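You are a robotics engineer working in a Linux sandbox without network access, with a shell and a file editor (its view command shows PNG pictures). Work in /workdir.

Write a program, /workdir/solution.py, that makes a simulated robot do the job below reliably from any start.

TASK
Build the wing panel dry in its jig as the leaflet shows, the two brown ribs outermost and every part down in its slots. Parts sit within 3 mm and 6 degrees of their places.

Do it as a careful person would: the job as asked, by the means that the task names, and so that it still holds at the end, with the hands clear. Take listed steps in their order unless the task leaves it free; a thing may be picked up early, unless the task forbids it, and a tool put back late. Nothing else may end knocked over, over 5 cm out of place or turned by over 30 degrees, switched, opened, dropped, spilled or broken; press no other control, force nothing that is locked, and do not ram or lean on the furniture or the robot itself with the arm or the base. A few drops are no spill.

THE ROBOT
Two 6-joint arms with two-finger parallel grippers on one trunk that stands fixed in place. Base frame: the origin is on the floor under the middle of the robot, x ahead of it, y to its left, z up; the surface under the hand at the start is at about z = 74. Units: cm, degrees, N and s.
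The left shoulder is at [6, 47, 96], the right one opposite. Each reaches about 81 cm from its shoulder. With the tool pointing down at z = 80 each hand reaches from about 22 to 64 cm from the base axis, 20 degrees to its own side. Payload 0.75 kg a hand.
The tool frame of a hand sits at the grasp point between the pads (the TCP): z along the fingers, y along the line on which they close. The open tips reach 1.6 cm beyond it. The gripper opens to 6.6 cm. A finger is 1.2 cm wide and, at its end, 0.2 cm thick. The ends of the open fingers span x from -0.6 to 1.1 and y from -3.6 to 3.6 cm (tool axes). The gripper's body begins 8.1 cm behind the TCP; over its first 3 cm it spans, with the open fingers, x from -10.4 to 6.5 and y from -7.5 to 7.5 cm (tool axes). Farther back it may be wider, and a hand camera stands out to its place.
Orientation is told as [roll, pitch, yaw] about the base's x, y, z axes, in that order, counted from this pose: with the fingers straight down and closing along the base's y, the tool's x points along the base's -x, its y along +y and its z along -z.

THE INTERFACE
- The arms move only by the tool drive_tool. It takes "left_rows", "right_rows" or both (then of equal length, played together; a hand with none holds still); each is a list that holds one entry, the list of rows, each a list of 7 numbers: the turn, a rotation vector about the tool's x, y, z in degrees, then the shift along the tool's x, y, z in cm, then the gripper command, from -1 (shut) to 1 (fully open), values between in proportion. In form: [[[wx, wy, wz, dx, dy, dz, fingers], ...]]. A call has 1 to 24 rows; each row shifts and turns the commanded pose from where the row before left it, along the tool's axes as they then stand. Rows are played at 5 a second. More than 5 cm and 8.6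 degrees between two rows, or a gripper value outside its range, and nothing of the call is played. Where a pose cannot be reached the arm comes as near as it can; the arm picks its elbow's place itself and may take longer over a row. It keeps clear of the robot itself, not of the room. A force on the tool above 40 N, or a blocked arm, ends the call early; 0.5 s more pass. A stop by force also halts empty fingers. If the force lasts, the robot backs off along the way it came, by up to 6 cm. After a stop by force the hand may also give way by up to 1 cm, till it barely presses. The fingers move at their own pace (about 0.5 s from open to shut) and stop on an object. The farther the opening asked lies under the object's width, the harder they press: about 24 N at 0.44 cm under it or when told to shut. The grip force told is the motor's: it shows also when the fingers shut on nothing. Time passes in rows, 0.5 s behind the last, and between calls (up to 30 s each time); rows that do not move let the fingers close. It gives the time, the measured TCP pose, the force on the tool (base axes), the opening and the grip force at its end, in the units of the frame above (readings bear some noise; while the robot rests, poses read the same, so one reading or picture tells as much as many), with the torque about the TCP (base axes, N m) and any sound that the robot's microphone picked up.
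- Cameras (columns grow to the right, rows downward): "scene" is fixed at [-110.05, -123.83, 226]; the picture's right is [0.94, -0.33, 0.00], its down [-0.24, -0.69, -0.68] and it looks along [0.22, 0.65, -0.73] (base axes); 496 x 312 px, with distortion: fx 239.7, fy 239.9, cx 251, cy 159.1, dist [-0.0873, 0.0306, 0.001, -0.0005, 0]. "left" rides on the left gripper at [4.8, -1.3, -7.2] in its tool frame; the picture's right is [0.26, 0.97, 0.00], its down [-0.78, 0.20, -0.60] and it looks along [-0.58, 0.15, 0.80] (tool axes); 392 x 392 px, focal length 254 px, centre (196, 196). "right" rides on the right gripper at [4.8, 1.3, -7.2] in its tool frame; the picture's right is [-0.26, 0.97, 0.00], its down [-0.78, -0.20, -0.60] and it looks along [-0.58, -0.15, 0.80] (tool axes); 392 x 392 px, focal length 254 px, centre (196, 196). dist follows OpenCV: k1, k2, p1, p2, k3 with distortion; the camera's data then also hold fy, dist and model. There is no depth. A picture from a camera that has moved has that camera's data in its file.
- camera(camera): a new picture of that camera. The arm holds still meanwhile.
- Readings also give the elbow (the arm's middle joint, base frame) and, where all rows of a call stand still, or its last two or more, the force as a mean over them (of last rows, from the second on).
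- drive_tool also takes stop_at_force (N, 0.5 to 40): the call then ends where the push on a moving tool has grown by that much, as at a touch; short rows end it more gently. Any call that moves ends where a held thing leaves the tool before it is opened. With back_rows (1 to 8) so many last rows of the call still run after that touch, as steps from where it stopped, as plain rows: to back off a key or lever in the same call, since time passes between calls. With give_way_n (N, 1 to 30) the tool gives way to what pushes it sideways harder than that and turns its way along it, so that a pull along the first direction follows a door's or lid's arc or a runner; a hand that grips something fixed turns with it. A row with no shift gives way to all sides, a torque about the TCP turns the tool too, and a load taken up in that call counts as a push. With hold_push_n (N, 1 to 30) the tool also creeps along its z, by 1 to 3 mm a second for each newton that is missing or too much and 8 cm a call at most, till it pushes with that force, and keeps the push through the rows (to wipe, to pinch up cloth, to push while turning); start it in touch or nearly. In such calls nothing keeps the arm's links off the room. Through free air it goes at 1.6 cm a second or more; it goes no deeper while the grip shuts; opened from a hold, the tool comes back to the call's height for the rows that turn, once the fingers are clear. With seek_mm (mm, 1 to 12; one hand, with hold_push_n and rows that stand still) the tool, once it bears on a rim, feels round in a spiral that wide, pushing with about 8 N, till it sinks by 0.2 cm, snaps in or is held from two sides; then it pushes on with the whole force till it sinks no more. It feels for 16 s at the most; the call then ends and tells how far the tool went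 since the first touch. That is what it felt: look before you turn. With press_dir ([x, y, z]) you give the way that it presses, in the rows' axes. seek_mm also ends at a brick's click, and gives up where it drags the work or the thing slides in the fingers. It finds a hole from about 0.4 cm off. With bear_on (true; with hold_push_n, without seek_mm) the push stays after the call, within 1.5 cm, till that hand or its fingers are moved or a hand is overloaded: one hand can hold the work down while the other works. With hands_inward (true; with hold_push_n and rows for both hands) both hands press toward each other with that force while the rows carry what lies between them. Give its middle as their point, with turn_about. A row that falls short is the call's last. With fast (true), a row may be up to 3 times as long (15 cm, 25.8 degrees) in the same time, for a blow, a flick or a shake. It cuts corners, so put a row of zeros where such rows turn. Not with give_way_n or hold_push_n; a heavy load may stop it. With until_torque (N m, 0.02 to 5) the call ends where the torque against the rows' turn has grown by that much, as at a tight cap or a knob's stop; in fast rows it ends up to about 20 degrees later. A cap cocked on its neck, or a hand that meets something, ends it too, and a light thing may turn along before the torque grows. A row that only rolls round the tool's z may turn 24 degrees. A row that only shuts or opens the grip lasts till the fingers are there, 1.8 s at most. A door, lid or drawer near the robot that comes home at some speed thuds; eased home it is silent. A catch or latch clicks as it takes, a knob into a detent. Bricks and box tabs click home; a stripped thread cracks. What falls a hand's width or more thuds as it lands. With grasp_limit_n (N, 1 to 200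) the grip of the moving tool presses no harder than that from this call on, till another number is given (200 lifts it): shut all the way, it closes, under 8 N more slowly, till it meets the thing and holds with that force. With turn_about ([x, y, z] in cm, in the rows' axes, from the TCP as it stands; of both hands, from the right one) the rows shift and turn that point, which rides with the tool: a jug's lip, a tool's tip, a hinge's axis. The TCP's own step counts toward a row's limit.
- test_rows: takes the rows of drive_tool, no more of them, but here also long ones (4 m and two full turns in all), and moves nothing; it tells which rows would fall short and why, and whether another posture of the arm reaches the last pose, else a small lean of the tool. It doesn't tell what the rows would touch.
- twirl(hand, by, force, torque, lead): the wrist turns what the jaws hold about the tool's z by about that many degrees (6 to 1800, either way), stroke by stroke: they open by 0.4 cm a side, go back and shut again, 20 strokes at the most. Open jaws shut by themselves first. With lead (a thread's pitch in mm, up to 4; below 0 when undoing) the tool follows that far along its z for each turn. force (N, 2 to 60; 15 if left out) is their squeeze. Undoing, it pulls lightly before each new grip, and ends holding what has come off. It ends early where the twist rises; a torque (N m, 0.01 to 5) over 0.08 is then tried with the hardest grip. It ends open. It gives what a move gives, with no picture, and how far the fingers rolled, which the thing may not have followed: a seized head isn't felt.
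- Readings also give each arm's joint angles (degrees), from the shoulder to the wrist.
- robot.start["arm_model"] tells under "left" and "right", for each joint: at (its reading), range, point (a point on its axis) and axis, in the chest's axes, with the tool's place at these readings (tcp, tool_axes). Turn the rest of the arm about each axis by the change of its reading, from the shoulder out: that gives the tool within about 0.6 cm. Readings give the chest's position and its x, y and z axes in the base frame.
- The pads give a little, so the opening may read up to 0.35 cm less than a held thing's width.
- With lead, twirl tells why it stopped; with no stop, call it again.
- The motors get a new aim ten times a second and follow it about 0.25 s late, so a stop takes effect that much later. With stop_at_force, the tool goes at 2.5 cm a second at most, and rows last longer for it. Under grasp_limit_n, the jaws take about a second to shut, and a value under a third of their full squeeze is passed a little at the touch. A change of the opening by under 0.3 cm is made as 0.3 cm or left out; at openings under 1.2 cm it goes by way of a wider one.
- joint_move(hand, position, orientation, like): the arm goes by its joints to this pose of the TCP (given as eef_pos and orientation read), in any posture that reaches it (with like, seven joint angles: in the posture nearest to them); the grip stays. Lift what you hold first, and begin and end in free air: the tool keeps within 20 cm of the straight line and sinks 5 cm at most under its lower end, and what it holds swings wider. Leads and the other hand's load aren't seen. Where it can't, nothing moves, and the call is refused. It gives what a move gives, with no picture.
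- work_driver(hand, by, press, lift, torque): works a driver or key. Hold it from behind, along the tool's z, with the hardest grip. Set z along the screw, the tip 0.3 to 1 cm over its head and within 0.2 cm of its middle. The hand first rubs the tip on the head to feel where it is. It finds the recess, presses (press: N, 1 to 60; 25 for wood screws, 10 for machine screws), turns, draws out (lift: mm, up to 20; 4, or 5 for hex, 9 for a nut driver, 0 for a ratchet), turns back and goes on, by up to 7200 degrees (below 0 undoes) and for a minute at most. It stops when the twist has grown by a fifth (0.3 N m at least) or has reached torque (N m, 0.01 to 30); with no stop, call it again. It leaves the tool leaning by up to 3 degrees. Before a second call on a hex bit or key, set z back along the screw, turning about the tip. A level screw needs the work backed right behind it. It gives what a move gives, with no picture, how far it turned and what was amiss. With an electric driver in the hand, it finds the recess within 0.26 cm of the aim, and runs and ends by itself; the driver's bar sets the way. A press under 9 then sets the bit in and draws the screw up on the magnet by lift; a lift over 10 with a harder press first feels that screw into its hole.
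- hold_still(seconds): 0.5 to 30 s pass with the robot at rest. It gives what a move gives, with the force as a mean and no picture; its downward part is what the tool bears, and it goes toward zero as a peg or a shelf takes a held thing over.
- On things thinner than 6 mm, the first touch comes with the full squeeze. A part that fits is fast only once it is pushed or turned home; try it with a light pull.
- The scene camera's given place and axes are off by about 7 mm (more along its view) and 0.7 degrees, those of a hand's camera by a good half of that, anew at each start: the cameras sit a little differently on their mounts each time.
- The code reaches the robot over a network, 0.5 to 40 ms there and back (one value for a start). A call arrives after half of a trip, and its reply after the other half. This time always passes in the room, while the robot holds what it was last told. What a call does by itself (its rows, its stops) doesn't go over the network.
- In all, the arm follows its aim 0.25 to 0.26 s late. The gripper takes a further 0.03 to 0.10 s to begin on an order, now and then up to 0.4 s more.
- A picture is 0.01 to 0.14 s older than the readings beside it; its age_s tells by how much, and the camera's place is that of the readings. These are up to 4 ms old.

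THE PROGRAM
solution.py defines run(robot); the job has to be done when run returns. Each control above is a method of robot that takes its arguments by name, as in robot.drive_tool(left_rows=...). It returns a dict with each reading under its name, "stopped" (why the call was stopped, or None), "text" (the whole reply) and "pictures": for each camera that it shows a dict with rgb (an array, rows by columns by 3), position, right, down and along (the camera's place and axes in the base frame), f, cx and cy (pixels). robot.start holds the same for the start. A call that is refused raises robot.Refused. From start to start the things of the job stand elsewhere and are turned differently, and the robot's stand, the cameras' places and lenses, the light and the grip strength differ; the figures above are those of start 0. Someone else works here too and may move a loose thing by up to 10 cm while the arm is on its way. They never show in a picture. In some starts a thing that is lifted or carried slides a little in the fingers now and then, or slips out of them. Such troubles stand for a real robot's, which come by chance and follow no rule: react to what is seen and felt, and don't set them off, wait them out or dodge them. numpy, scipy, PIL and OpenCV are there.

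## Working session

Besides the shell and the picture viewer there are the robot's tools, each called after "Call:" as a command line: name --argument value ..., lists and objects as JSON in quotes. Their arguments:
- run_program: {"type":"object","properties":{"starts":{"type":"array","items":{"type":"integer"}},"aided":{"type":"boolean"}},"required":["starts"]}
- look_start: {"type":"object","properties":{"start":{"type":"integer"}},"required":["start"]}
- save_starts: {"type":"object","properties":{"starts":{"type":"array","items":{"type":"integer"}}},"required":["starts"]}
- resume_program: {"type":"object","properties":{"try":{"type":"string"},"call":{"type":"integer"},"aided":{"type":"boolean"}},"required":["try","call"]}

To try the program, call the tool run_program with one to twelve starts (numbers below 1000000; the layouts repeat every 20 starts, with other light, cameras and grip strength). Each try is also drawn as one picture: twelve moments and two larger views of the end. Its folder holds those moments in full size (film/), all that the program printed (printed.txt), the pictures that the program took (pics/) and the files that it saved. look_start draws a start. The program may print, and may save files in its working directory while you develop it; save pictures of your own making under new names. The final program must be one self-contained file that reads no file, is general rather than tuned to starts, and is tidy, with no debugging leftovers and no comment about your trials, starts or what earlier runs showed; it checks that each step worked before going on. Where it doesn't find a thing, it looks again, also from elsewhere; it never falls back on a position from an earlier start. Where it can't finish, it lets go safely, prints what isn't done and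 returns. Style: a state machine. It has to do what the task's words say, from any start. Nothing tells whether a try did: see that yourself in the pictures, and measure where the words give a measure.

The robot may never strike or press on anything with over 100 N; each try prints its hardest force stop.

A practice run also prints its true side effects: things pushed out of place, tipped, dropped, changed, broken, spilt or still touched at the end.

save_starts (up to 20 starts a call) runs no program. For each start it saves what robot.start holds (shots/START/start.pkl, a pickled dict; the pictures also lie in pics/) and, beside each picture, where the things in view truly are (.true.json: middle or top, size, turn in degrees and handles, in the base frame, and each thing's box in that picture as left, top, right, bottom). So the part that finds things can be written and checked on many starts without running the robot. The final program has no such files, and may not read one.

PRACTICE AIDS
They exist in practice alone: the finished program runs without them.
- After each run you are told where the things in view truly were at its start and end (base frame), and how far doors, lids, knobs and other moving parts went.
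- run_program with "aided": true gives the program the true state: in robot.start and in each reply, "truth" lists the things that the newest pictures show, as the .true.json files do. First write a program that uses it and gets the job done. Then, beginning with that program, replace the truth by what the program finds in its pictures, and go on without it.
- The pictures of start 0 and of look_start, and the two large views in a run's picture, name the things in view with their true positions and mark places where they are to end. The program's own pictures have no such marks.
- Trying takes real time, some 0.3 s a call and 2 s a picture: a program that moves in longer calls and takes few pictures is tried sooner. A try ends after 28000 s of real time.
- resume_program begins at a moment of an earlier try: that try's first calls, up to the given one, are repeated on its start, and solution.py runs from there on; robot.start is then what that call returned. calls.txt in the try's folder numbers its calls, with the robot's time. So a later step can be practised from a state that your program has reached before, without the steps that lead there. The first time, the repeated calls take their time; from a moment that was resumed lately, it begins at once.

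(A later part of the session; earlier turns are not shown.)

```bash
cd /workdir && cat src/90_builder.py
```

```text
# ---------------------------------------------------------------- the state machine

TIP_POINT = FINGERTIP[None, :3, 3]


def grid(xs, ys, z, step):
    x, y = np.meshgrid(np.arange(xs[0], xs[1] + 0.1, step), np.arange(ys[0], ys[1] + 0.1, step))
    return np.c_[x.ravel(), y.ravel(), np.full(x.size, z)]


def seat_pose(thing, seat):
    """The pose in a seat that is nearest to the part's own."""
    turned = thing.kind in REVERSIBLE and thing.pose[:3, 1] @ seat[:3, 1] < 0
    return seat @ HALF_TURN if turned else seat


def seat_error(thing, seat):
    """How far a part's corners lie from where they belong. As no part can sink below its seat,
    that counts for nothing; a shift that nothing stops counts more."""
    corners = thing.shape.vertices
    if thing.kind == "carbon tube":
        corners = corners * [0, 1, 0] + thing.shape.centre
    errors = (apply(thing.pose, corners) - apply(seat_pose(thing, seat), corners)) @ seat[:3, :3]
    errors[:, 2] -= min(errors[:, 2].mean(), 0)
    return np.abs(errors * [1, 1.55 if thing.kind in FREE_ENDED else 1, 1]).max()


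def way_out(tool):
    """The direction, along the faces of the fingers, that is nearest to straight up."""
    direction = np.cross(tool[:3, 1], np.cross([0, 0, 1], tool[:3, 1]))
    return direction / norm(direction)


def is_gripped(grip):
    return max(grip.width - 0.35, 0.06) < grip.arm.width < grip.width + 0.3


class Builder:
    """Each state is a method that returns the next state."""

    PATIENCE, TOLERANCE, NEARLY = 12, 0.3, 1.1

    def __init__(self, robot):
        self.calibration = Calibration()
        self.bench = Bench(self.calibration)
        self.arms = {hand: Arm(robot, hand, self.calibration) for hand in HANDS}
        self.step = self.plan = self.thing = self.target = self.seat = None
        self.grip = self.next_grip = self.pressure = self.interrupted = self.reason = None
        self.held, self.areas, self.troubles, self.insertions = False, [], 0, 0

    def run(self):
        state = self.start
        while state:
            try:
                state = state()
            except Interrupted as interruption:
                if state != self.recover:
                    self.interrupted = state
                state = self.trouble(str(interruption), self.recover)

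    # Moving

    def other(self, arm):
        return self.arms["left" if arm.hand == "right" else "right"]

    def holds(self, arm):
        return self.held and arm is self.grip.arm

    def load_points(self, arm, step=1.5):
        """Points on the part in the hand, in the tool's axes."""
        if not self.holds(arm):
            return np.zeros((0, 3))
        return apply(inverse(self.grip.frame), self.thing.shape.outline(step))

    def moving_points(self, arm):
        return np.r_[hand_points(arm.opening), self.load_points(arm)]

    def obstacle(self, arm):
        other = self.other(arm)
        return np.r_[arm_points(other, other.joints), apply(other.tool, self.load_points(other))]

    def relief(self):
        return self.bench.relief(self.thing if self.held else None)

    def resting_joints(self, arm):
        return arm.solve(shift(34, 56 * SIDE[arm.hand], 102) @ DOWN)

    def travel(self, arm, joints):
        path = route(arm, arm.joints, joints, self.relief(), self.moving_points(arm), self.obstacle(arm))
        if path is None:
            raise Interrupted("there is no free way")
        arm.follow(path)

    def park(self, arm):
        if np.abs(arm.joints - self.resting_joints(arm)).max() > 10:
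            self.travel(arm, self.resting_joints(arm))

    def above(self, arm, tool):
        """The frame over a place of work from which the hand is free to travel."""
        gap = self.relief().travel_gap(tool, self.moving_points(arm))
        return shift(z=np.clip(0.7 - gap, 2.5, 6)) @ tool

    def go_above(self, arm, tool):
        self.park(self.other(arm))
        self.travel(arm, arm.solve(self.above(arm, tool)))

    def close_on(self, grip, backward, room):
        """Comes at the part against the backward direction and shuts the fingers on it. They
        touch down where the room under them is small. Gives the grip as it came about."""
        arm, tool = grip.arm, self.thing.pose @ grip.frame
        tips = apply(FINGERTIP, [[0, -2, 0], [0, 2, 0]])
        corners = apply(self.thing.pose, self.thing.shape.vertices) - apply(tool, TIP_POINT)
        ready = shift(*backward * min((corners @ backward).max() + 0.5, 3.5)) @ tool
        arm.grip(grip.width + PICK_PLAY)
        arm.line(ready)
        arm.settle(ready, tips, 0.15)
        if room < 0.35:
            arm.line(shift(z=-room - 0.25) @ tool, pace=0.6, touching=True)
        else:
            arm.line(tool, pace=0.6)
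            arm.settle(tool, tips, 0.1, 3)
        arm.grip(0)
        if not is_gripped(grip):
            raise Interrupted(f"the fingers missed the {self.thing.kind}")
        return grip._replace(frame=grip.frame @ from_twist(twist_between(tool, arm.tool) * [1, 0, 1, 0, 1, 0]))

    def lower(self, goal, allowance):
        """Lowers the part to a frame, and feels about for the way if it stays too high."""
        arm, thing = self.grip.arm, self.thing
        about = (shift(*apply(goal @ inverse(self.grip.frame), thing.shape.centre))
                 @ turn("z", heading(self.calibration.jig())))
        sway = [1, thing.kind not in FREE_ENDED, 0, 0, 0, np.degrees(1 / max(thing.length / 2, 6))]
        ways = np.zeros((6, 6))
        ways[:, [0, 1, 5]] = (1, 1, 0), (-1, -1, 0), (1, -1, 0), (-1, 1, 0), (0, 0, 1), (0, 0, -1)
        arm.line(goal, pace=0.6, touching=True)
        if arm.miss(goal, TIP_POINT)[0, 2] < allowance:
            return True
        for aside in from_twist(np.concatenate([ways * sway * reach for reach in (0.15, 0.25, 0.35)])):
            arm.line(about @ aside @ inverse(about) @ goal, pace=0.3, touching=True)
            if arm.miss(goal, TIP_POINT)[0, 2] < allowance:
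                arm.line(goal, pace=0.3, touching=True)
                return True
        return False

    # Seeing

    def picture(self, arm):
        picture, other = arm.picture(), self.other(arm)
        picture.intruders = hand_items(other.tool, other.width)
        return picture

    def look(self, arm, points, distances, worth):
        """Takes a picture from where it is worth most, and tells how well it shows each point."""
        relief, obstacle = self.relief(), self.obstacle(arm)
        arm.opening = FULL_OPENING
        joints, shown = viewpoints(arm, points, distances, relief, obstacle)
        if len(joints):
            values = worth(joints, shown) * (1 - np.abs(joints - arm.joints).max(1) / 1500)
            for k in np.argsort(-values)[:8]:
                path = route(arm, arm.joints, joints[k], relief, hand_points(FULL_OPENING), obstacle)
                if path is not None:
                    arm.follow(path)
                    return self.picture(arm), shown[k]
        raise Interrupted("there is no place to look from")

    def look_at_part(self, arm, distances):
        """A picture of the whole of the part at work, with both its ends."""
        points = apply(self.thing.pose, self.thing.shape.outline(2.5))
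        ends = norm(points - self.thing.middle) > 0.4 * self.thing.length
        return self.look(arm, points, distances, lambda _, shown: shown.mean(1) + shown[:, ends].min(1))[0]

    def witness(self):
        """A picture of the part at work from the other hand, if that can get to see it."""
        try:
            return [self.bench.register(self.look_at_part(self.other(self.grip.arm), (16, 42)))]
        except Interrupted:
            return []

    def locate(self, pictures, guesses, near, far, sliding=False, lowest=-np.inf):
        """Fits the part at work near the first guess; more freely only if that fits clearly better
        and does not lie too low. Near and far are each a covariance and the pixels to search."""
        shape, backdrops = self.thing.shape, self.bench.backdrops(pictures, self.thing)
        best = max((best_fit(shape, guesses[:1], near[0], backdrops, radius) for radius in (0, near[1])),
                   key=lambda result: result.score)
        free = best_fit(shape, guesses, far[0], backdrops, far[1])
        if free.score > 1.1 * best.score + 0.01 and apply(free.pose, shape.centre)[2] > lowest:
            best = free
        return find_ends(shape, best, backdrops) if sliding and is_match(best) else best

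    def sight(self, grip):
        """Measures the part from the hand that is about to grip it; tells whether it is there."""
        to_part = adjoint(grip.frame @ FINGERTIP)
        result = self.locate([self.picture(grip.arm)], [self.thing.pose],
                             (carried(spread(0.25, 0.25, 0.15, 1, 1, 1), to_part), 18),
                             (carried(spread(0.6, 0.6, 0.2, 3, 2, 3), to_part), 36))
        there = is_match(result, max(CLEAR - 0.04 * self.troubles, LIKELY))
        if there:
            self.thing.pose = result.pose
        return there

    def measure_grip(self, witnessed):
        """Measures how the part lies in the fingers; tells whether that worked."""
        arm, frame, width = self.grip
        if not is_gripped(self.grip):
            raise Interrupted(f"the {self.thing.kind} has left the fingers")
        self.thing.pose = arm.tool @ inverse(frame)
        pictures = [self.picture(arm)] + (self.witness() if witnessed else [])
        to_part, roll = adjoint(frame @ FINGERTIP), 4 if width > 2.5 or self.target is None else 0.8
        result = self.locate(pictures, [self.thing.pose],
                             (carried(spread(0.2, 0.04, 0.2, roll, 2, 0.4), to_part), 25),
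                             (carried(spread(0.9, 0.05, 0.6, 2 * roll, 9, 0.4), to_part), 50),
                             self.thing.kind in STRIPS and len(pictures) > 1)
        if is_match(result):
            self.thing.pose, self.grip = result.pose, self.grip._replace(frame=inverse(result.pose) @ arm.tool)
        return is_match(result)

    def see_put_down(self, pictures):
        """Finds the part at work near its destination; tells whether it is there."""
        thing, place = self.thing, self.destination()
        result = self.locate(pictures, [place, thing.pose],
                             (spread(0.15, 0.15, 0.15, 1, 1, 0.7), 10), (spread(0.4, 0.5, 0.7, 5, 6, 2), 25),
                             thing.kind in FREE_ENDED, apply(place, thing.shape.centre)[2] - 0.35)
        if is_match(result):
            self.thing.pose = result.pose
        return is_match(result)

    # Keeping track

    def free_seats(self, step):
        return [seat for seat in step.seats if all(thing.seat is not seat for thing in self.bench.things)]

    def destination(self):
        return self.target if self.seat is None else seat_pose(self.thing, self.calibration.jig() @ self.seat)

    def is_in_place(self):
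        return self.seat is None or seat_error(self.thing, self.destination()) < self.TOLERANCE

    def is_covered(self):
        """Whether the part at work lies under others that are seated."""
        return any(thing.seat is not None and LAYER.get(thing.kind, 2) > LAYER.get(self.thing.kind, 2)
                   for thing in self.bench.things)

    def accept(self):
        """Books the part at work as being where it was to go."""
        if self.seat is not None:
            self.thing.seat, self.troubles = self.seat, 0
            self.bench.fallen.discard(self.thing.kind)
        elif self.insertions >= 4:
            return self.trouble(f"the {self.thing.kind} did not go into its slots", self.choose)
        return self.choose

    def trouble(self, reason, state):
        """Goes on with the state, unless too much has gone wrong since a part was last seated."""
        self.troubles, self.reason = self.troubles + 1, reason
        if self.troubles > self.PATIENCE + 6:
            return self.report
        return self.give_up if self.troubles > self.PATIENCE and state != self.recover else state

    def lose(self, fallen):
        """Forgets where the part at work is, and has it searched for around there."""
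        if self.thing in self.bench.things:
            self.bench.things.remove(self.thing)
        if fallen:
            self.bench.fallen.add(self.thing.kind)
        self.areas = [np.clip(self.thing.middle[:2] + [[-reach], [reach]], *self.bench.area())
                      for reach in (13, 21)]
        return self.trouble(f"the {self.thing.kind} is not where it was", self.survey)

    # States

    def start(self):
        for arm in self.arms.values():
            arm.jump(self.resting_joints(arm))
        return self.find_jig

    def find_jig(self):
        self.calibration.forget()
        points = grid((42, 64), (-38, 22), TABLE_Z, 5)
        unseen = np.ones(len(points))
        for _ in range(5):
            picture, shown = self.look(self.arms["right"], points, (35, 50), lambda _, s: s @ unseen)
            if self.bench.find_jig(picture):
                return self.calibrate
            unseen *= 1 - 0.7 * shown
        return self.trouble("the jig was not found", self.find_jig)

    def calibrate(self):
        spots = grid((-10, 10), (-18, 18), RAIL_Z, 4)
        ends = np.abs(spots[:, 1]) > 11
        for hand, arm in self.arms.items():
            def worth(joints, shown):
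                news = (np.linalg.slogdet(self.calibration.doubt(hand, joints))[1]
                        - np.linalg.slogdet(self.calibration.picture_noise(hand, joints))[1])
                return news * np.minimum(1, shown[:, ends].mean(1) / 0.35) ** 2

            for _ in range(12):
                if self.calibration.count(hand) < 7:
                    points = apply(self.calibration.jig(), spots)
                    self.bench.learn_from(self.look(arm, points, (18, 32), worth)[0])
            self.park(arm)
            if self.calibration.count(hand) < 6:
                return self.trouble("the jig was not seen often enough", self.find_jig)
        return self.survey

    def survey(self):
        """Looks around the place where a part went missing, else over the whole table."""
        everywhere = not self.areas
        area = self.bench.area() if everywhere else self.areas.pop(0)
        points = grid(*area.T, TABLE_Z + 1, 4)
        if self.plan is None:
            points = points[~self.bench.on_jig(points)]
        need, pictures = np.full(len(points), 1.6 if everywhere else 2.4), []
        for hand, arm in self.arms.items():
            mine = points[:, 1] * SIDE[hand] > -1
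            for _ in range(5 if everywhere else 3):
                if need[mine].sum() < 0.15 * len(points):
                    break
                self.park(self.other(arm))
                picture, shown = self.look(arm, points[mine], (22, 36),
                                           lambda _, shown: np.minimum(shown, need[mine]).sum(1))
                need[mine] = np.maximum(need[mine] - shown, 0)
                pictures.append(picture)
        self.bench.review(pictures, area)
        return self.choose

    def choose(self):
        self.step = next((step for step in STEPS if self.free_seats(step)), None)
        if self.step is None:
            return self.check
        kind, free_seats = self.step.kind, self.free_seats(self.step)
        loose = [thing for thing in self.bench.things if thing.kind == kind and thing.seat is None]
        if len(loose) < len(free_seats) and self.troubles < 4 or not loose:
            if self.troubles > 1:
                self.bench.fallen.add(kind)
            return self.trouble(f"a {kind} was not found", self.survey)
        in_the_way = [thing for thing in loose if self.bench.on_jig(thing.middle)]
        self.plan = min((Plan(thing, free_seats, list(self.arms.values()), self.bench, 0.7 * self.troubles)
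                         for thing in in_the_way or loose), key=lambda plan: plan.cost)
        self.thing, self.grip, self.areas = self.plan.thing, self.plan.grip, []
        if not np.isfinite(self.plan.cost):
            return self.lose(False)
        return self.approach if self.thing.examined else self.examine

    def examine(self):
        """Sees a long or fallen part whole, to be sure of its ends and of how it lies."""
        arm, thing = self.grip.arm, self.thing
        self.park(self.other(arm))
        pictures = [self.look_at_part(arm, (18, 30)) for _ in range(2 + (thing.kind in self.bench.fallen))]
        reach = min(0.4 * thing.length, 11)
        result = self.bench.match(thing.kind, self.bench.backdrops(pictures, thing),
                                  thing.middle[:2] + [[-reach], [reach]], [thing.pose])
        if not is_match(result, SURE):
            return self.lose(False)
        thing.pose, thing.examined = result.pose, True
        return self.choose

    def approach(self):
        self.grip.arm.opening = FULL_OPENING
        self.go_above(self.grip.arm, self.thing.pose @ self.grip.frame)
        return self.pick if self.sight(self.grip) else self.lose(False)

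    def pick(self):
        arm, tool = self.grip.arm, self.thing.pose @ self.grip.frame
        relief = self.bench.relief(self.thing)
        room = relief.gap(relief.exact, tool, both_fingers(FINGER_POINTS, self.grip.width + PUT_PLAY))
        self.grip = self.close_on(self.grip, way_out(tool), room)
        self.held, self.insertions, self.thing.presses = True, 0, 0
        arm.line(self.above(arm, arm.tool), touching=True)
        return self.carry

    def carry(self):
        seating = self.insertions < 4 and self.troubles <= self.PATIENCE
        self.target, self.seat = self.plan.destination(self.grip, seating)
        if self.target is None:
            return self.hold_out
        self.go_above(self.grip.arm, self.target @ self.grip.frame)
        return self.aim

    def hold_out(self):
        """Brings the part to where the other hand can take it."""
        arm = self.grip.arm
        self.insertions += 1
        pose, self.next_grip = self.plan.meeting(self.grip)
        self.park(self.other(arm))
        self.travel(arm, arm.solve(pose @ self.grip.frame))
        if not self.measure_grip(True):
            return self.carry
        moved = np.abs(twist_between(pose, self.thing.pose)) > [0.7] * 3 + [8] * 3
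        return self.carry if moved.any() else self.take_over

    def take_over(self):
        giving, (arm, frame, _) = self.grip, self.next_grip
        arm.opening = FULL_OPENING
        self.travel(arm, arm.solve(self.thing.pose @ frame @ shift(z=-STANDOFF)))
        if not self.sight(self.next_grip):
            return self.carry
        self.grip = self.close_on(self.next_grip, -(self.thing.pose @ frame)[:3, 2], np.inf)
        self.insertions = 0
        giving.arm.grip(giving.width + PICK_PLAY)
        giving.arm.line(giving.arm.tool @ shift(z=-STANDOFF))
        return self.carry

    def aim(self):
        """Measures the part in the fingers, and makes sure that its destination still holds."""
        if self.seat is None:
            self.measure_grip(False)
            return self.insert
        if self.measure_grip(True):
            target, seat = self.plan.destination(self.grip, True)
            if seat is self.seat and target[:3, 1] @ self.target[:3, 1] > 0:
                self.target = target
                return self.insert
        self.insertions += 1
        return self.carry

    def insert(self):
        arm, tool = self.grip.arm, self.target @ self.grip.frame
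        points, tailward = self.load_points(arm, 3.0), self.calibration.jig()[:3, 0]
        way_in = self.step.way_in if self.seat is not None else [(0, 1.3)]
        entry, *goals = [shift(*aside * tailward + [0, 0, height]) @ tool
                         for aside, height in [*way_in, (0, -0.3)]]
        arm.line(shift(z=0.5) @ entry)
        arm.settle(shift(z=0.5) @ entry, points, 0.15, 2)
        arm.line(entry, pace=0.6)
        arm.settle(entry, points, 0.1)
        for goal in goals:
            if not self.lower(goal, 0.65 if goal is goals[-1] else 0.35) and self.insertions < 6:
                self.insertions += 1
                arm.line(self.above(arm, tool), touching=True)
                return self.carry
        if self.seat is not None and self.thing.kind in FREE_ENDED:
            arm.settle(shift(z=arm.miss(tool, TIP_POINT)[0, 2]) @ tool, TIP_POINT, 0.07, 4)
        return self.release

    def release(self):
        arm = self.grip.arm
        self.thing.pose, self.held = arm.tool @ inverse(self.grip.frame), False
        arm.grip(max(self.grip.width + 0.6, 1.3))
        clear = shift(*2 * way_out(arm.tool)) @ arm.tool
        arm.line(clear, self.above(arm, clear))
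        return self.inspect if self.troubles <= self.PATIENCE else self.give_up

    def inspect(self):
        """Looks at the part from where the hands are."""
        self.grip.arm.grip(FULL_OPENING)
        arms = [self.grip.arm] if self.seat is None else self.arms.values()
        seen = self.see_put_down([self.bench.register(self.picture(arm)) for arm in arms])
        return self.accept() if seen and self.is_in_place() else self.scrutinise

    def scrutinise(self):
        """Takes a close look at a part that does not seem to be where it was put."""
        thing = self.thing
        arm = max(self.arms.values(), key=lambda arm: SIDE[arm.hand] * thing.middle[1])
        self.park(self.other(arm))
        if not self.see_put_down([self.bench.register(self.look_at_part(arm, (14, 26))) for _ in range(3)]):
            return self.accept() if self.is_covered() else self.lose(True)
        if self.is_in_place():
            return self.accept()
        if thing.presses < 3 and seat_error(thing, self.destination()) < self.NEARLY:
            thing.presses += 1
            self.pressure = pressing(thing, self.destination(), list(self.arms.values()), self.bench.relief(thing))
            if self.pressure:
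                return self.press
        return self.trouble(f"the {thing.kind} is not down in its slots",
                            self.give_up if self.is_covered() else self.choose)

    def press(self):
        """Sets the shut fingertips on a part, draws it to its seat and presses it down."""
        arm, tool, way = self.pressure
        self.grip, arm.opening = Grip(arm, None, 0.0), 0.0
        self.go_above(arm, tool)
        arm.line(shift(z=0.8) @ tool)
        arm.settle(shift(z=0.8) @ tool, TIP_POINT, 0.1)
        lead = np.array([0, 0, -0.3])
        arm.line(shift(*lead) @ tool, pace=0.6, touching=True)
        goal = shift(*way[:2]) @ tool
        for sinking in (0, 0, min(way[2], 0) - 0.1):
            pull = np.clip(-arm.miss(goal, TIP_POINT)[0, :2], -1.5, 1.5)
            pull = np.clip(lead[:2] + pull, way[:2] - 0.3, way[:2] + 0.3) - lead[:2]
            leads = lead + np.linspace(0.2, 1, 5)[:, None] * np.r_[pull, sinking]
            arm.glide(arm.solve(shift(*leads.T) @ tool), touching=True)
            lead = leads[-1]
        arm.line(self.above(arm, arm.tool), touching=True)
        return self.scrutinise

    def check(self):
        """Looks the whole panel over for a part that has shifted since it was seated."""
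        pictures, points = [], apply(self.calibration.jig(), grid((-10, 10), (-16, 16), 4, 4))
        for arm in self.arms.values():
            self.park(self.other(arm))
            need = np.ones(len(points))
            for _ in range(2):
                picture, shown = self.look(arm, points, (18, 30), lambda _, shown: shown @ need)
                need *= 1 - 0.8 * shown
                pictures.append(self.bench.register(picture))
        for thing in [thing for thing in self.bench.things if thing.seat is not None and thing.doubts < 2]:
            self.thing, self.seat = thing, thing.seat
            if not (self.see_put_down(pictures) and self.is_in_place()):
                thing.seat, thing.doubts = None, thing.doubts + 1
                return self.scrutinise
        return self.finish

    def recover(self):
        """Brings the hands apart and up into free air, and goes on by what they hold."""
        dropped = self.held and not is_gripped(self.grip)
        if dropped:
            self.thing.pose, self.held = self.grip.arm.tool @ inverse(self.grip.frame), False
        if "force" in self.reason and self.interrupted not in (self.pick, self.take_over, self.insert,
                                                               self.release, self.press):
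            self.bench.clutter = min(self.bench.clutter + 2, 12)
        for arm in sorted(self.arms.values(), key=self.holds):
            if not self.holds(arm) and arm.opening < FULL_OPENING:
                arm.grip(min(max(arm.width + 0.8, 1.3), FULL_OPENING))
            if not self.holds(arm) and distance_to(self.obstacle(arm), arm.tool, self.moving_points(arm)) < 3:
                arm.line(arm.tool @ shift(z=-STANDOFF), touching=True)
            if self.relief().travel_gap(arm.tool, self.moving_points(arm)) < 1.5:
                arm.line(self.above(arm, arm.tool), touching=True)
            if not arm.in_step:
                arm.jump(arm.slack())
        if self.held:
            return self.carry
        if self.troubles > self.PATIENCE:
            return self.give_up
        if self.interrupted in (self.pick, self.carry, self.hold_out, self.take_over, self.aim, self.insert):
            return self.lose(True)
        if self.interrupted in (self.release, self.press):
            return self.scrutinise
        return self.choose if self.interrupted in (self.examine, self.approach) else self.interrupted

    def give_up(self):
        return self.carry if self.held else self.finish

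    def finish(self):
        for arm in self.arms.values():
            arm.opening = FULL_OPENING
            self.park(arm)
        return self.report

    def report(self):
        left = [f"{step.kind} ({len(self.free_seats(step))})" for step in STEPS if self.free_seats(step)]
        if left:
            print(f"Not done, since {self.reason}. Not in place: {', '.join(left)}.")
        else:
            print("The wing panel is built.")


def run(robot):
    Builder(robot).run()
```

```bash
cd /workdir && cat src/60_bench.py src/70_plan.py
```

```text
# ---------------------------------------------------------------- the bench

KIT = {"spar holder": 1, "rib holder": 1, "strip holder": 1, "trailing edge": 1, "leading edge": 1,
       "main spar": 1, "rear spar": 1, "carbon tube": 1, "stringer": 1, "foam rib": 5,
       "end rib": 2, "servo mount": 2}
SLOTS = {"spar holder": [(("main spar", "rear spar"), shift(2, 0, 0.58)),
                         (("rear spar", "main spar"), shift(-2, 0, 0.58))],
         "rib holder": [(("foam rib", "end rib"), shift(0, 3.5 * k, 0.58)) for k in range(-3, 4)],
         "strip holder": [(("carbon tube",), shift(8.2, 0, 1.4)), (("stringer",), shift(4.2, 0, 1.4)),
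                          (("leading edge",), shift(-0.55, 0, 1.4)),
                          (("trailing edge",), shift(-6.8, 0, 1.4))]}
FREE_ENDED = ("carbon tube", "stringer")
REVERSIBLE = ("main spar", "rear spar", *FREE_ENDED)
STRIPS = (*REVERSIBLE, "leading edge", "trailing edge")
HALF_TURN = turn("z", 180)
UPRIGHT = [np.eye(4)]
CLEAR, SURE, LIKELY = 0.34, 0.3, 0.24


class Thing:
    def __init__(self, kind, pose):
        self.kind, self.shape, self.pose = kind, SHAPES[kind], pose
        self.length = norm(self.shape.high - self.shape.low)
        self.seat, self.examined, self.presses, self.doubts = None, False, 0, 0

    @property
    def middle(self):
        return apply(self.pose, self.shape.centre)


def filled(holder):
    """A holder as one shape with the parts that it is made for."""
    shape = Shape().include(SHAPES[holder], np.eye(4))
    for kinds, slot in SLOTS[holder]:
        if kinds[0] != "trailing edge":
            shape.include(SHAPES[kinds[0]], slot)
    return shape.finish()


def showing(backdrops, shape, pose, count=3):
    """The backdrops that show the most of a shape."""
    points = apply(pose, shape.outline(2.0))

    def worth(backdrop):
        seen = apply(inverse(backdrop.camera), points)
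        x, y = np.round(project(seen)).astype(int).T
        inside = (x >= 0) & (x < SIZE) & (y >= 0) & (y < SIZE)
        return (~backdrop.hidden[y[inside], x[inside]] / norm(seen[inside])).sum()

    return [b for b in sorted(backdrops, key=worth, reverse=True)[:count] if worth(b) > 0]


def strength(result):
    return (result.score - 0.2) * result.count ** 0.5


def is_match(result, score=LIKELY):
    return result.score > score and result.count > 30


def best_fit(shape, guesses, doubt, backdrops, radius):
    results = [fit(shape, guess, doubt, showing(backdrops, shape, guess), radius) for guess in guesses]
    return max(results, key=strength, default=Fit(None, 0, 0, None))


def tumbled(kind, tilted):
    """The ways in which a part may lie after a fall: rolled about its length, and maybe tilted."""
    shape = SHAPES[kind]
    size = shape.high - shape.low
    along, across = "xy" if size[0] > size[1] else "yx"
    last_roll = {"carbon tube": 0, "stringer": 90, "main spar": 180, "rear spar": 180}.get(kind, 330)
    turns = [turn(across, np.degrees(rise / size.max())) @ turn(along, roll) @ shift(*-shape.centre)
             for rise in ((0, -2.8, 2.8) if tilted else (0,)) for roll in range(0, last_roll + 1, 30)]
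    return [shift(z=-apply(turned, shape.vertices)[:, 2].min()) @ turned for turned in turns]


def about_middle(shape, frames):
    return shift(*shape.centre) @ frames @ shift(*-shape.centre)


def most_upright(kind, pose):
    """Of the poses in which a part looks the same, the one that is nearest to upright."""
    rolls = {"carbon tube": np.arange(360), "stringer": [0, 180]}.get(kind, [0])
    poses = pose @ about_middle(SHAPES[kind], turn("y", rolls))
    return poses[poses[:, 2, 2].argmax()]


class Bench:
    """What is known of the things on the table."""

    def __init__(self, calibration):
        self.calibration, self.things, self.fallen = calibration, [], set()
        self.bare, self.clutter = np.zeros(Relief.CELLS, np.float32), 3.5

    def area(self):
        """The part of the table, around the jig, where the kit may be."""
        x, y = self.calibration.jig()[:2, 3]
        return np.array([(x - 26, y - 54), (x + 18, y + 51)])

    def origin(self):
        """The jig's frame, on which the table and the leaflet depend; a rough one till it is found."""
        return self.calibration.jig() if self.calibration.sightings else shift(50, -8, TABLE_Z)

    def items(self, *left_out):
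        items = [(SHAPES["jig"], self.calibration.jig())] if self.calibration.sightings else []
        return items + [(thing.shape, thing.pose) for thing in self.things if thing not in left_out]

    def relief(self, *left_out):
        return Relief(self.items(*left_out), self.origin(), self.clutter)

    def drawing(self, picture, items):
        return Drawing(picture, [(SHAPES["table"], self.origin()), *items, *picture.intruders])

    def backdrops(self, pictures, *left_out):
        return [self.drawing(picture, self.items(*left_out)) for picture in pictures]

    def on_jig(self, points):
        local = apply(inverse(self.calibration.jig()), points)
        return (np.abs(local[..., :2]) < SHAPES["jig"].high[:2]).all(-1)

    def missing(self, kind):
        return KIT[kind] - sum(thing.kind == kind for thing in self.things)

    def free_slots(self, part):
        """The poses, either way round, that a part would have in its empty places in the holders."""
        poses = [holder.pose @ slot for holder in self.things
                 for kinds, slot in SLOTS.get(holder.kind, ()) if part.kind == kinds[0]]
        poses = [pose for pose in poses if all(norm(thing.middle - apply(pose, part.shape.centre)) > 2.5
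                                               for thing in self.things
                                               if thing is not part and thing.kind not in SLOTS)]
        return np.reshape([(pose, pose @ HALF_TURN) for pose in poses], (-1, 4, 4))

    def find_jig(self, picture):
        """Searches one picture for the jig, with a camera that is still off by some degrees."""
        shape, backdrops, doubt = SHAPES["jig"], self.backdrops([picture]), spread(1.5, 1.5, 1, 3, 3, 3)
        guesses = search(shape, UPRIGHT, backdrops, [0], ((38, -40), (68, 30)), 16, 36)
        best = best_fit(shape, [g for g in guesses if abs(heading(g)) < 45][:6], doubt, backdrops, 30)
        if best.count:
            best = best_fit(shape, best.pose @ shift(y=np.arange(-10, 11, 5)), doubt, backdrops, 20)
        if best.score < SURE or best.count < 200:
            return False
        self.calibration.guess_jig(best.pose)
        self.calibration.learn(picture.hand, picture.joints, inverse(picture.camera) @ best.pose,
                               best.covariance)
        return True

    def learn_from(self, picture):
        """Improves the calibration by the jig in a picture; tells whether that showed it."""
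        calibration = self.calibration
        backdrops = [self.drawing(picture, self.items()[1:])]
        doubt = calibration.doubt(picture.hand, picture.joints)
        radius = 40 if calibration.count(picture.hand) < 3 else 16
        best = Fit(None, 0, 0, None)
        for widening in (1, 2, 4)[:3 if radius == 40 else 1]:
            best = max(best, fit(SHAPES["jig"], calibration.jig(), doubt * widening + spread(*[0.2] * 6),
                                 backdrops, radius), key=strength)
            if best.score > 0.5:
                break
        if best.score < SURE or best.count < 150:
            return False
        best = fit(SHAPES["jig"], best.pose, spread(2, 2, 2, 5, 5, 5), backdrops)
        calibration.learn(picture.hand, picture.joints, inverse(picture.camera) @ best.pose,
                          best.covariance)
        return True

    def register(self, picture):
        """Corrects the camera's place for this one picture, if that shows enough of the jig."""
        doubt = 4 * self.calibration.doubt(picture.hand, picture.joints)
        result = fit(SHAPES["jig"], self.origin(), doubt, [self.drawing(picture, self.items()[1:])])
        if result.score > SURE and result.count > 150:
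            picture.correction = inverse(picture.camera) @ self.origin() @ inverse(result.pose) @ picture.camera
        return picture

    def review(self, pictures, area):
        """Checks the loose things against new pictures, and searches the area for missing ones."""
        for thing in [thing for thing in self.things if thing.seat is None]:
            result = best_fit(thing.shape, [thing.pose], spread(0.2, 0.2, 0.1, 0.5, 0.5, 0.5),
                              self.backdrops(pictures, thing), 0)
            if result.count > 60 and result.score < LIKELY:
                self.things.remove(thing)
        for kind in KIT:
            find = self.find_holder if kind in SLOTS else self.find_part
            while self.missing(kind) and find(kind, pictures, area):
                pass
        self.map_bare_table(pictures)

    def add(self, kind, result):
        """Takes a match as a new thing, if it is a sure one and no other thing is in its place."""
        thing = Thing(kind, result.pose)
        if not is_match(result, SURE) or any(norm(other.middle - thing.middle) < 1.0 for other in self.things
                                             if (other.kind in SLOTS) == (kind in SLOTS)):
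            return None
        thing.examined = kind not in STRIPS and kind not in self.fallen
        self.things.append(thing)
        return thing

    def find_holder(self, kind, pictures, area):
        backdrops, doubt = self.backdrops(pictures), spread(0.4, 0.6, 0.05, 0.1, 0.1, 2)
        for shape in (filled(kind), SHAPES[kind]):
            guesses = search(shape, UPRIGHT, backdrops, [0], area, 6)
            result = best_fit(shape, guesses, doubt, backdrops, 12)
            if result.score < 0.7 * SURE:
                continue
            pitch = 5 if kind == "spar holder" else 3.5
            result = best_fit(shape, result.pose @ shift(y=[-pitch, 0, pitch]), doubt, backdrops, 8)
            holder = Thing(kind, result.pose)
            self.things.append(holder)
            parts = self.find_in_slots(holder, pictures)
            self.things.remove(holder)
            result = best_fit(holder.shape, [holder.pose], doubt / 9, self.backdrops(pictures), 0)
            if self.add(kind, result._replace(score=result.score + 0.05 * len(parts))):
                return True
        return False

    def find_in_slots(self, holder, pictures):
        """Finds out which part, if any, stands in each place where a holder is meant to have one."""
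        slots = [(kinds, Thing(kinds[0], holder.pose @ slot)) for kinds, slot in SLOTS[holder.kind]]
        slots = [(kinds, stand_in) for kinds, stand_in in slots
                 if all(norm(thing.middle - stand_in.middle) > 1 for thing in self.things
                        if thing is not holder)]
        self.things += [stand_in for _, stand_in in slots]
        doubt, parts = spread(0.1, 0.1, 0.05, 0.3, 0.3, 0.3), []
        for kinds, stand_in in slots:
            self.things.remove(stand_in)
            backdrops = showing(self.backdrops(pictures), stand_in.shape, stand_in.pose)
            guesses = [stand_in.pose, stand_in.pose @ HALF_TURN]
            results = {kind: best_fit(SHAPES[kind], guesses, doubt, backdrops, 0) for kind in kinds}
            kind = max(kinds, key=lambda kind: strength(results[kind]))
            if results[kind].count and sum(part.kind == kind for part in parts) < KIT[kind]:
                parts += filter(None, [self.add(kind, results[kind])])
        return parts

    def match_standing(self, kind, backdrops, area, hints):
        shape = SHAPES[kind]
        doubt = spread(0.4, 0.8, 0.4, 2, 8, 60 / norm(shape.high - shape.low))
        guesses = search(shape, UPRIGHT, backdrops, [0, 0.6, 1.4], area, 6, 6.0)
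        result = best_fit(shape, [*hints, *guesses], doubt, backdrops, 12)
        if not result.count:
            return result
        unrolled = result.pose @ turn("y", np.degrees(np.arcsin(result.pose[2, 0])))
        results = [best_fit(shape, [guess], doubt, backdrops, 12)
                   for guess in (unrolled, unrolled @ HALF_TURN)]
        return max([result, *results],
                   key=lambda result: strength(result) * result.pose[2, 2] ** 4 if result.count else 0)

    def match_fallen(self, kind, backdrops, area):
        """In a small area the part may also lie on top of other things."""
        shape, small = SHAPES[kind], np.ptp(area, axis=0).max() < 45
        size = shape.high - shape.low
        doubt = carried(spread(0.5, 0.5, 0.5, *np.where(size == size.max(), 12, 80 / size.max())),
                        adjoint(shift(*shape.centre)))
        heights = np.arange(0, 5.0 if small else 1.5, 0.7)
        results = [best_fit(shape, [guess], doubt, backdrops, 14)
                   for guess in search(shape, tumbled(kind, small), backdrops, heights, area, 24, 6.0)]
        flips = about_middle(shape, from_twist(180 * np.eye(6)[[3, 4, 5]]))
        guesses = [guess for result in sorted(results, key=strength)[-3:] if result.count
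                   for guess in (result.pose, *result.pose @ flips)]
        return best_fit(shape, guesses, doubt / 2, backdrops, 10)

    def match(self, kind, backdrops, area, hints=()):
        """The best match of a part within an area, whichever way round it is."""
        result = self.match_standing(kind, backdrops, area, hints)
        if kind in self.fallen:
            fallen = self.match_fallen(kind, backdrops, area)
            if strength(fallen) > 1.1 * strength(result):
                result = fallen
        if not is_match(result):
            return result
        if kind in STRIPS:
            result = find_ends(SHAPES[kind], result, backdrops)
        return result._replace(pose=most_upright(kind, result.pose))

    def find_part(self, kind, pictures, area):
        result = self.match(kind, self.backdrops(pictures), area)
        return result.count and self.add(kind, result)

    def map_bare_table(self, pictures):
        """Marks where the pictures show nothing but the table top."""
        x, y = Relief.centres()
        points = np.stack(np.broadcast_arrays(x, y, TABLE_Z), -1)
        votes = np.zeros(Relief.CELLS, np.float32)
        for backdrop in self.backdrops(pictures):
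            pixels, free = in_sight(backdrop, points)
            vote = np.float32(0.5 - true_tones(backdrop)[1]) * ~backdrop.hidden * (backdrop.face == 1)
            votes += free * sample(vote, pixels)
        self.bare = np.where(votes == 0, self.bare, votes)


# ---------------------------------------------------------------- planning

def seats(x, ys, z=0.0):
    return [shift(x, y, RAIL_Z + z) for y in ys]


# The leaflet's steps: which part goes where in the jig, and its way in, as
# points (toward the tail, above the seat) at which the hand is brought to rest.
Step = namedtuple("Step", "kind seats way_in")
STEPS = [Step("main spar", seats(MAIN_X, [0]), [(0, 1.8), (0, 0.9)]),
         Step("rear spar", seats(REAR_X, [0]), [(0, 1.8), (0, 0.9)]),
         Step("end rib", seats(-0.97, STATIONS[[0, -1]]), [(0, 3.15), (0, 1.7), (0, 0.7)]),
         Step("foam rib", seats(-0.97, STATIONS[1:-1]), [(0, 3.15), (0, 1.7), (0, 0.7)]),
         Step("servo mount", seats(-0.25, [-7.5, 7.5]), [(0.15, 3.3), (0.12, 2.45), (-0.15, 2.2), (-0.12, 1.3)]),
         Step("carbon tube", seats(-6.09, [0], 1.66), [(0, 1.35)]),
         Step("stringer", seats(1.47, [0], 1.57), [(0, 1.1)]),
         Step("leading edge", seats(-8.6, [0]), [(-0.15, 2.6), (-0.08, 1.45), (0, 0.7)]),
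         Step("trailing edge", seats(7.63, [0]), [(0.12, 1.55), (0.03, 0.95)])]
LAYER = {"main spar": 0, "rear spar": 0, "end rib": 1, "foam rib": 1, "servo mount": 1}
BAYS = STATIONS[:-1] + 2.5
FINGERTIP = shift(0.36, 0, TIP)
PICK_PLAY, PUT_PLAY, HOVER, STANDOFF = 1.1, 0.2, 4.0, 8.0

# A grasp's frame is that of the tool in the part's axes.
Grasps = namedtuple("Grasps", "frames widths costs")
Grip = namedtuple("Grip", "arm frame width")


def pinches(across, width, spots, cost=0.0):
    """Grasps that close along the y of the frame across, with the fingertips at (x, z) spots."""
    along, height, lean, flip = np.array([(*spot, lean, flip) for spot in spots
                                          for lean in (0, -12, 12, -24, 24, -33, 33, -42, 42)
                                          for flip in (0, 180)]).T
    frames = (across @ shift(along, 0, height + 0.4 * np.abs(np.sin(np.radians(lean))))
              @ turn("y", lean) @ turn("z", flip) @ DOWN @ inverse(FINGERTIP))
    return Grasps(frames, np.full(len(lean), width), cost + (lean / 40) ** 2 + (along / 9) ** 2)


def strip_pinches(width, height, base=np.eye(4), cost=0.0):
    return pinches(base @ turn("z", 90), width,
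                   [(y + aside, height) for y in BAYS for aside in (0, -1.2, 1.2)], cost)


def rolled_pinches(kind, *rolls):
    """Grasps across a strip that lies rolled about its length."""
    for roll in rolls:
        corners = apply(turn("y", roll), SHAPES[kind].vertices)
        low, high = corners.min(0), corners.max(0)
        yield strip_pinches(high[0] - low[0], 0.05,
                            turn("y", -roll) @ shift((low[0] + high[0]) / 2, 0, low[2]), 1.0)


def grasps_of(kind, families):
    """Joins families of grasps; those cost more that bring the part right before the lens."""
    frames, widths, costs = map(np.concatenate, zip(*families))
    lenses = apply(frames, (CAMERA_MOUNT["left"] + CAMERA_MOUNT["right"])[:3, 3] / 2)
    distances = cKDTree(SHAPES[kind].outline(0.5)).query(lenses)[0]
    return Grasps(frames, widths, costs + np.maximum(5 - distances, 0))


RIB_PINCHES = [pinches(np.eye(4), 0.6, [(1.35, 1.0), (-1.9, 1.0)]),
               pinches(np.eye(4), 0.6, [(1.35, 1.6), (-1.9, 1.7)], 0.5),
               *(pinches(shift(z=1.47) @ turn("x", side), 2.94, [(-3.95, -0.25), (-1.3, -0.25)], 1.0)
                 for side in (90, -90))]
GRASPS = {kind: grasps_of(kind, families) for kind, families in {
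    "main spar": [strip_pinches(0.5, 1.3), *rolled_pinches("main spar", 90, -90, 180)],
    "rear spar": [strip_pinches(0.5, 0.55), *rolled_pinches("rear spar", 90, -90, 180)],
    "end rib": RIB_PINCHES,
    "foam rib": RIB_PINCHES,
    "servo mount": [pinches(np.eye(4), 1.2, [(-1.0, 1.1)]),
                    pinches(np.eye(4), 1.2, [(-1.0, 1.6), (-0.5, 1.6)], 0.5),
                    pinches(shift(-1.0) @ turn("z", 90), 2.34, [(0, 1.3)], 0.5),
                    *(pinches(shift(z=0.125) @ turn("x", side), 0.25, [(2.3, 0.8)], 1.0)
                      for side in (90, -90))],
    "carbon tube": [strip_pinches(1.0, 0.15)],
    "stringer": [strip_pinches(0.6, 0.05), *rolled_pinches("stringer", 90, -90)],
    "leading edge": [strip_pinches(1.8, 0.45), *rolled_pinches("leading edge", 90, -142)],
    "trailing edge": [strip_pinches(3.8, 0.0), *rolled_pinches("trailing edge", 165),
                      *(strip_pinches(3.8, -0.1, shift(1.9) @ turn("y", -roll) @ shift(-1.85), roll / 8)
                        for roll in (8, 15))],
}.items()}
# Points on each part at which the fingertips may press it down. Where the
# fourth number is not zero they stand beside it and push that way along x first.
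RIB_CRESTS = [(-3.8, 0, 2.97, 0), (-1.2, 0, 2.94, 0), (1.0, 0, 2.66, 0), (3.9, 0, 2.03, 0)]
PRESS_POINTS = {"end rib": RIB_CRESTS, "foam rib": RIB_CRESTS, "servo mount": [(-1.0, 0, 2.9, 0)],
                **{kind: [(x, y, z, way) for y in (*BAYS, -10, 10) for x, z, way in points] for kind, points in {
                    "main spar": [(0, 2.9, 0)], "rear spar": [(0, 1.8, 0)], "carbon tube": [(0, 1.0, 0)],
                    "stringer": [(0, 0.8, 0)], "leading edge": [(0.5, 2.09, 0)],
                    "trailing edge": [(-1.2, 1.1, 0), (1.2, 0.45, 0), (2.1, -0.2, -1), (-1.9, 0.9, 1)]}.items()}}


def effort(arm, tools, openings, relief):
    """How hard it is to work with the hand at these frames; infinite where it cannot."""
    cost = np.full(tools.shape[:-2], np.inf)
    joints = arm.solve(tools)
    usable = joint_room(joints) > 0
    joints, tools = joints[usable], tools[usable]
    openings = np.broadcast_to(openings, cost.shape)[usable]
    above = arm.solve(shift(z=HOVER) @ tools)
    room = np.minimum(joint_room(joints), joint_room(above))
    gap, margin = np.concatenate([relief.grasp_gaps(tools[k:k + 2000], openings[k:k + 2000])
                                  for k in range(0, len(tools) + 1, 2000)], 1)
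    cost[usable] = np.where((room > 0) & (gap > -0.1) & (np.abs(above - joints).max(1) < 35),
                            2 * np.exp(-np.abs(room) / 6) + (joints[:, 3] / 90) ** 2
                            + np.clip(0.3 - margin, 0, 1) * 2, np.inf)
    return cost


def pressing(thing, place, arms, relief):
    """How best to set the shut fingertips on a part that lies a little off its place, if that
    can help: the arm, its tool frame, and the way that the fingertips then have to go."""
    points, sideways = np.split(np.array(PRESS_POINTS[thing.kind]), [3], 1)
    spots, homes, pushes = apply(thing.pose, points), apply(place, points), sideways * place[:3, 0]
    need = (spots - homes)[:, 2] + 4 * (((homes - spots) * pushes).sum(1) - 0.15 * norm(pushes))
    spots -= 0.8 * pushes
    k, yaw, tilt = (values.ravel() for values in np.meshgrid(
        np.arange(len(spots)), np.arange(0, 360, 15), np.arange(-40, 41, 8)))
    tools = shift(*spots[k].T) @ turn("z", yaw) @ turn("x", tilt) @ DOWN @ inverse(FINGERTIP)
    lengthwise = tools[:, :3, 0] @ thing.pose[:3, np.argmax(thing.shape.high - thing.shape.low)]
    costs = (np.array([effort(arm, tools, 0.0, relief) for arm in arms]) + (tilt / 30) ** 2
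             + np.where(sideways[k, 0], 1 - lengthwise ** 2, lengthwise ** 2)
             + (norm(spots - thing.middle)[k] / 9) ** 2 - 8 * need[k])
    hand, best = np.unravel_index(costs.argmin(), costs.shape)
    if not np.isfinite(costs[hand, best]) or need[k[best]] < 0.12:
        return None
    return arms[hand], tools[best], (homes - spots)[k[best]]


def resting_places(thing, relief, bare):
    """Poses between the two arms in which a part would stand on a flat, free surface."""
    x, y, yaw = np.meshgrid(np.arange(26, 50, 1.0), np.arange(-30, 31, 2.0), np.arange(0, 360, 15))
    poses = shift(x.ravel(), y.ravel()) @ turn("z", yaw.ravel())
    low, high = thing.shape.low[:2] - 0.5, thing.shape.high[:2] + 0.5
    x, y = np.meshgrid(*(np.linspace(a, b, int(b - a) + 2) for a, b in zip(low, high)))
    footprint = apply(poses, np.c_[x.ravel(), y.ravel(), np.zeros(x.size)])
    heights = relief.under(relief.wide, footprint).max(1)
    under = relief.under(relief.exact, footprint)
    firm = np.where(heights > TABLE_Z + 0.01, (under > heights[:, None] - 0.01).all(1),
                    (relief.under(bare, footprint) > 0).all(1))
    poses[:, 2, 3] = heights
    poses = poses[firm & (heights < TABLE_Z + PLATE_Z + 0.01)]
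    return poses[RANDOM.permutation(len(poses))[:500]]


def seatings(kind):
    """The poses, in the axes of its seat, in which a part may be let go, and what each costs.
    A trailing edge may have its thin side raised, which lets the hand reach farther."""
    if kind != "trailing edge":
        return [(np.eye(4), 0.0)] + [(HALF_TURN, 0.0)] * (kind in REVERSIBLE)
    corner = SHAPES[kind].low[0]
    return [(shift(corner + roll / 47, 0, height) @ turn("y", -roll) @ shift(-corner), roll / 3 + 4 * height)
            for roll in (0, 7, 14, 21, 28) for height in (0, 0.45)]


def hand_gaps(grip, grasps):
    """For each grasp, how much room is to spare between the hand that comes to take a part
    and the hand that holds it and then draws back."""
    backing = shift(z=[0, -3])
    fingers = apply(grip.frame @ backing, both_fingers(FINGER_POINTS, grip.width + 0.5)).reshape(-1, 3)
    body = apply(grip.frame @ backing, BODY_POINTS).reshape(-1, 3)
    tools = grasps.frames @ backing[:, None]
    coming = both_fingers(FINGER_POINTS[::2], grasps.widths + PICK_PLAY)
    return np.min([distance_to(fingers, tools, coming) - 0.5, distance_to(body, tools, coming) - 2,
                   distance_to(np.r_[fingers, body], tools, BODY_POINTS) - 2], (0, 1))


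def meeting_pose(thing, grips, relief, count=20000):
    """A pose of a part in the air between the arms at which both can have these grips on it."""
    poses = shift(*RANDOM.uniform((28, -14, 82), (48, 14, 98), (count, 3)).T)
    poses[:, :3, :3] = Rotation.from_quat(RANDOM.standard_normal((count, 4))).as_matrix()
    poses = poses @ shift(*-thing.shape.centre)
    cost, apart = 0.15 * (apply(poses, thing.shape.centre)[:, 2] - TABLE_Z), 0
    for arm, frame, _ in grips:
        joints = arm.solve(poses @ frame @ shift(z=[[0], [-STANDOFF]]))
        room = joint_room(joints).min(0)
        cost += np.where(room > 6, 3 * np.exp(-np.abs(room) / 12) + (joints[0, :, 3] / 70) ** 2, np.inf)
        apart += SIDE[arm.hand] * apply(poses @ frame, [0, 0, -WRIST_TO_TCP])[:, 1]
    cost[apart < 16] = np.inf
    points = np.concatenate([thing.shape.outline(1.5),
                             *(apply(grip.frame, hand_points(FULL_OPENING)) for grip in grips)])
    for k in np.argsort(cost)[:300]:
        if np.isfinite(cost[k]) and relief.travel_gap(poses[k], points) > 2:
            return poses[k]
    return None


class Plan:
    """The cheapest way of a part to one of the free seats, if need be by way of a resting place
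    or of the other hand."""

    REGRASP, HANDOVER, EASY, DEAD_END = 5.0, 14.0, 7.0, 1000.0

    def __init__(self, thing, free_seats, arms, bench, variety):
        self.thing, self.arms, self.bench, self.relief = thing, arms, bench, bench.relief(thing)
        self.grasps = GRASPS[thing.kind]
        self.costs = self.grasps.costs + RANDOM.uniform(0, variety, len(self.grasps.costs))
        self.seats, self.targets, self.ahead = [], np.zeros((0, 4, 4)), np.zeros(0)
        for seat in free_seats:
            for pose, cost in seatings(thing.kind):
                self.offer([bench.calibration.jig() @ seat @ pose], [cost], seat)
        self.holding = (self.efforts(self.targets, PUT_PLAY) + self.ahead[:, None]).min(1)
        sunk = max(0, TABLE_Z - apply(thing.pose, thing.shape.vertices)[:, 2].min())
        picking = self.efforts(shift(z=[sunk]) @ thing.pose, PICK_PLAY)[:, 0]
        self.offer(shift(z=[sunk + 0.6]) @ thing.pose, [2 * self.DEAD_END], None)
        if (picking + self.holding).min() > self.EASY:
            self.offer_resting_places()
        total = picking + np.minimum(self.holding, [[self.handing_over(arm)] for arm in arms])
        hand, k = np.unravel_index(total.argmin(), total.shape)
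        self.cost, self.grip = total[hand, k], Grip(arms[hand], self.grasps.frames[k], self.grasps.widths[k])

    def efforts(self, poses, play):
        """The cost of each arm, pose and grasp, for poses that are about equally upright."""
        cost = np.full((len(self.arms), len(poses), len(self.costs)), np.inf)
        downward = (self.grasps.frames[:, :3, 2] @ poses[:, 2, :3].T < -0.45).any(1)
        cost[..., downward] = [effort(arm, poses[:, None] @ self.grasps.frames[downward],
                                      self.grasps.widths[downward] + play, self.relief) for arm in self.arms]
        return cost + self.costs / 2

    def offer(self, targets, ahead, seat):
        self.targets, self.ahead = np.r_[self.targets, targets], np.r_[self.ahead, ahead]
        self.seats += [seat] * len(targets)

    def offer_resting_places(self):
        places = np.concatenate([resting_places(self.thing, self.relief, self.bench.bare),
                                 self.bench.free_slots(self.thing)])
        resting = self.efforts(places, PICK_PLAY)
        for _ in range(2):
            ahead = (resting + self.holding[:, None]).min((0, 2), initial=np.inf) + self.REGRASP
            self.holding = np.minimum(self.holding, (resting + ahead[:, None]).min(1, initial=np.inf))
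        self.offer(places, np.minimum(ahead, self.DEAD_END), None)

    def handing_over(self, giver):
        return self.HANDOVER + self.holding[1 - self.arms.index(giver)].min()

    def destination(self, grip, seating):
        """Where best to put the part, held like this: its pose, and its seat if it is one.
        There is no pose if it had better go into the other hand."""
        for afresh in (False, True):
            if afresh:
                self.offer_resting_places()
            total = effort(grip.arm, self.targets @ grip.frame, grip.width + PUT_PLAY, self.relief) + self.ahead
            total[[seat is not None and not seating for seat in self.seats]] = np.inf
            k = total.argmin()
            if total[k] < self.DEAD_END:
                break
        if seating and total[k] > self.handing_over(grip.arm):
            return None, None
        if not np.isfinite(total[k]):
            raise Interrupted("there is no place to put the part")
        return self.targets[k], self.seats[k]

    def meeting(self, grip):
        """A pose in the air at which the other hand can take the part over, and its grip."""
        hand = 1 - self.arms.index(grip.arm)
        useful = np.isfinite(self.holding[hand])
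        grasps = Grasps(*(column[useful] for column in self.grasps))
        gaps = hand_gaps(grip, grasps)
        costs = (self.holding[hand] + self.costs / 2)[useful] + 4 * np.maximum(1 - gaps, 0)
        for k in np.argsort(np.where(gaps > 0, costs, np.inf))[:min(12, (gaps > 0).sum())]:
            taking = Grip(self.arms[hand], grasps.frames[k], grasps.widths[k])
            pose = meeting_pose(self.thing, (grip, taking), self.relief)
            if pose is not None:
                return pose, taking
        raise Interrupted("the hands cannot meet on the part")
```

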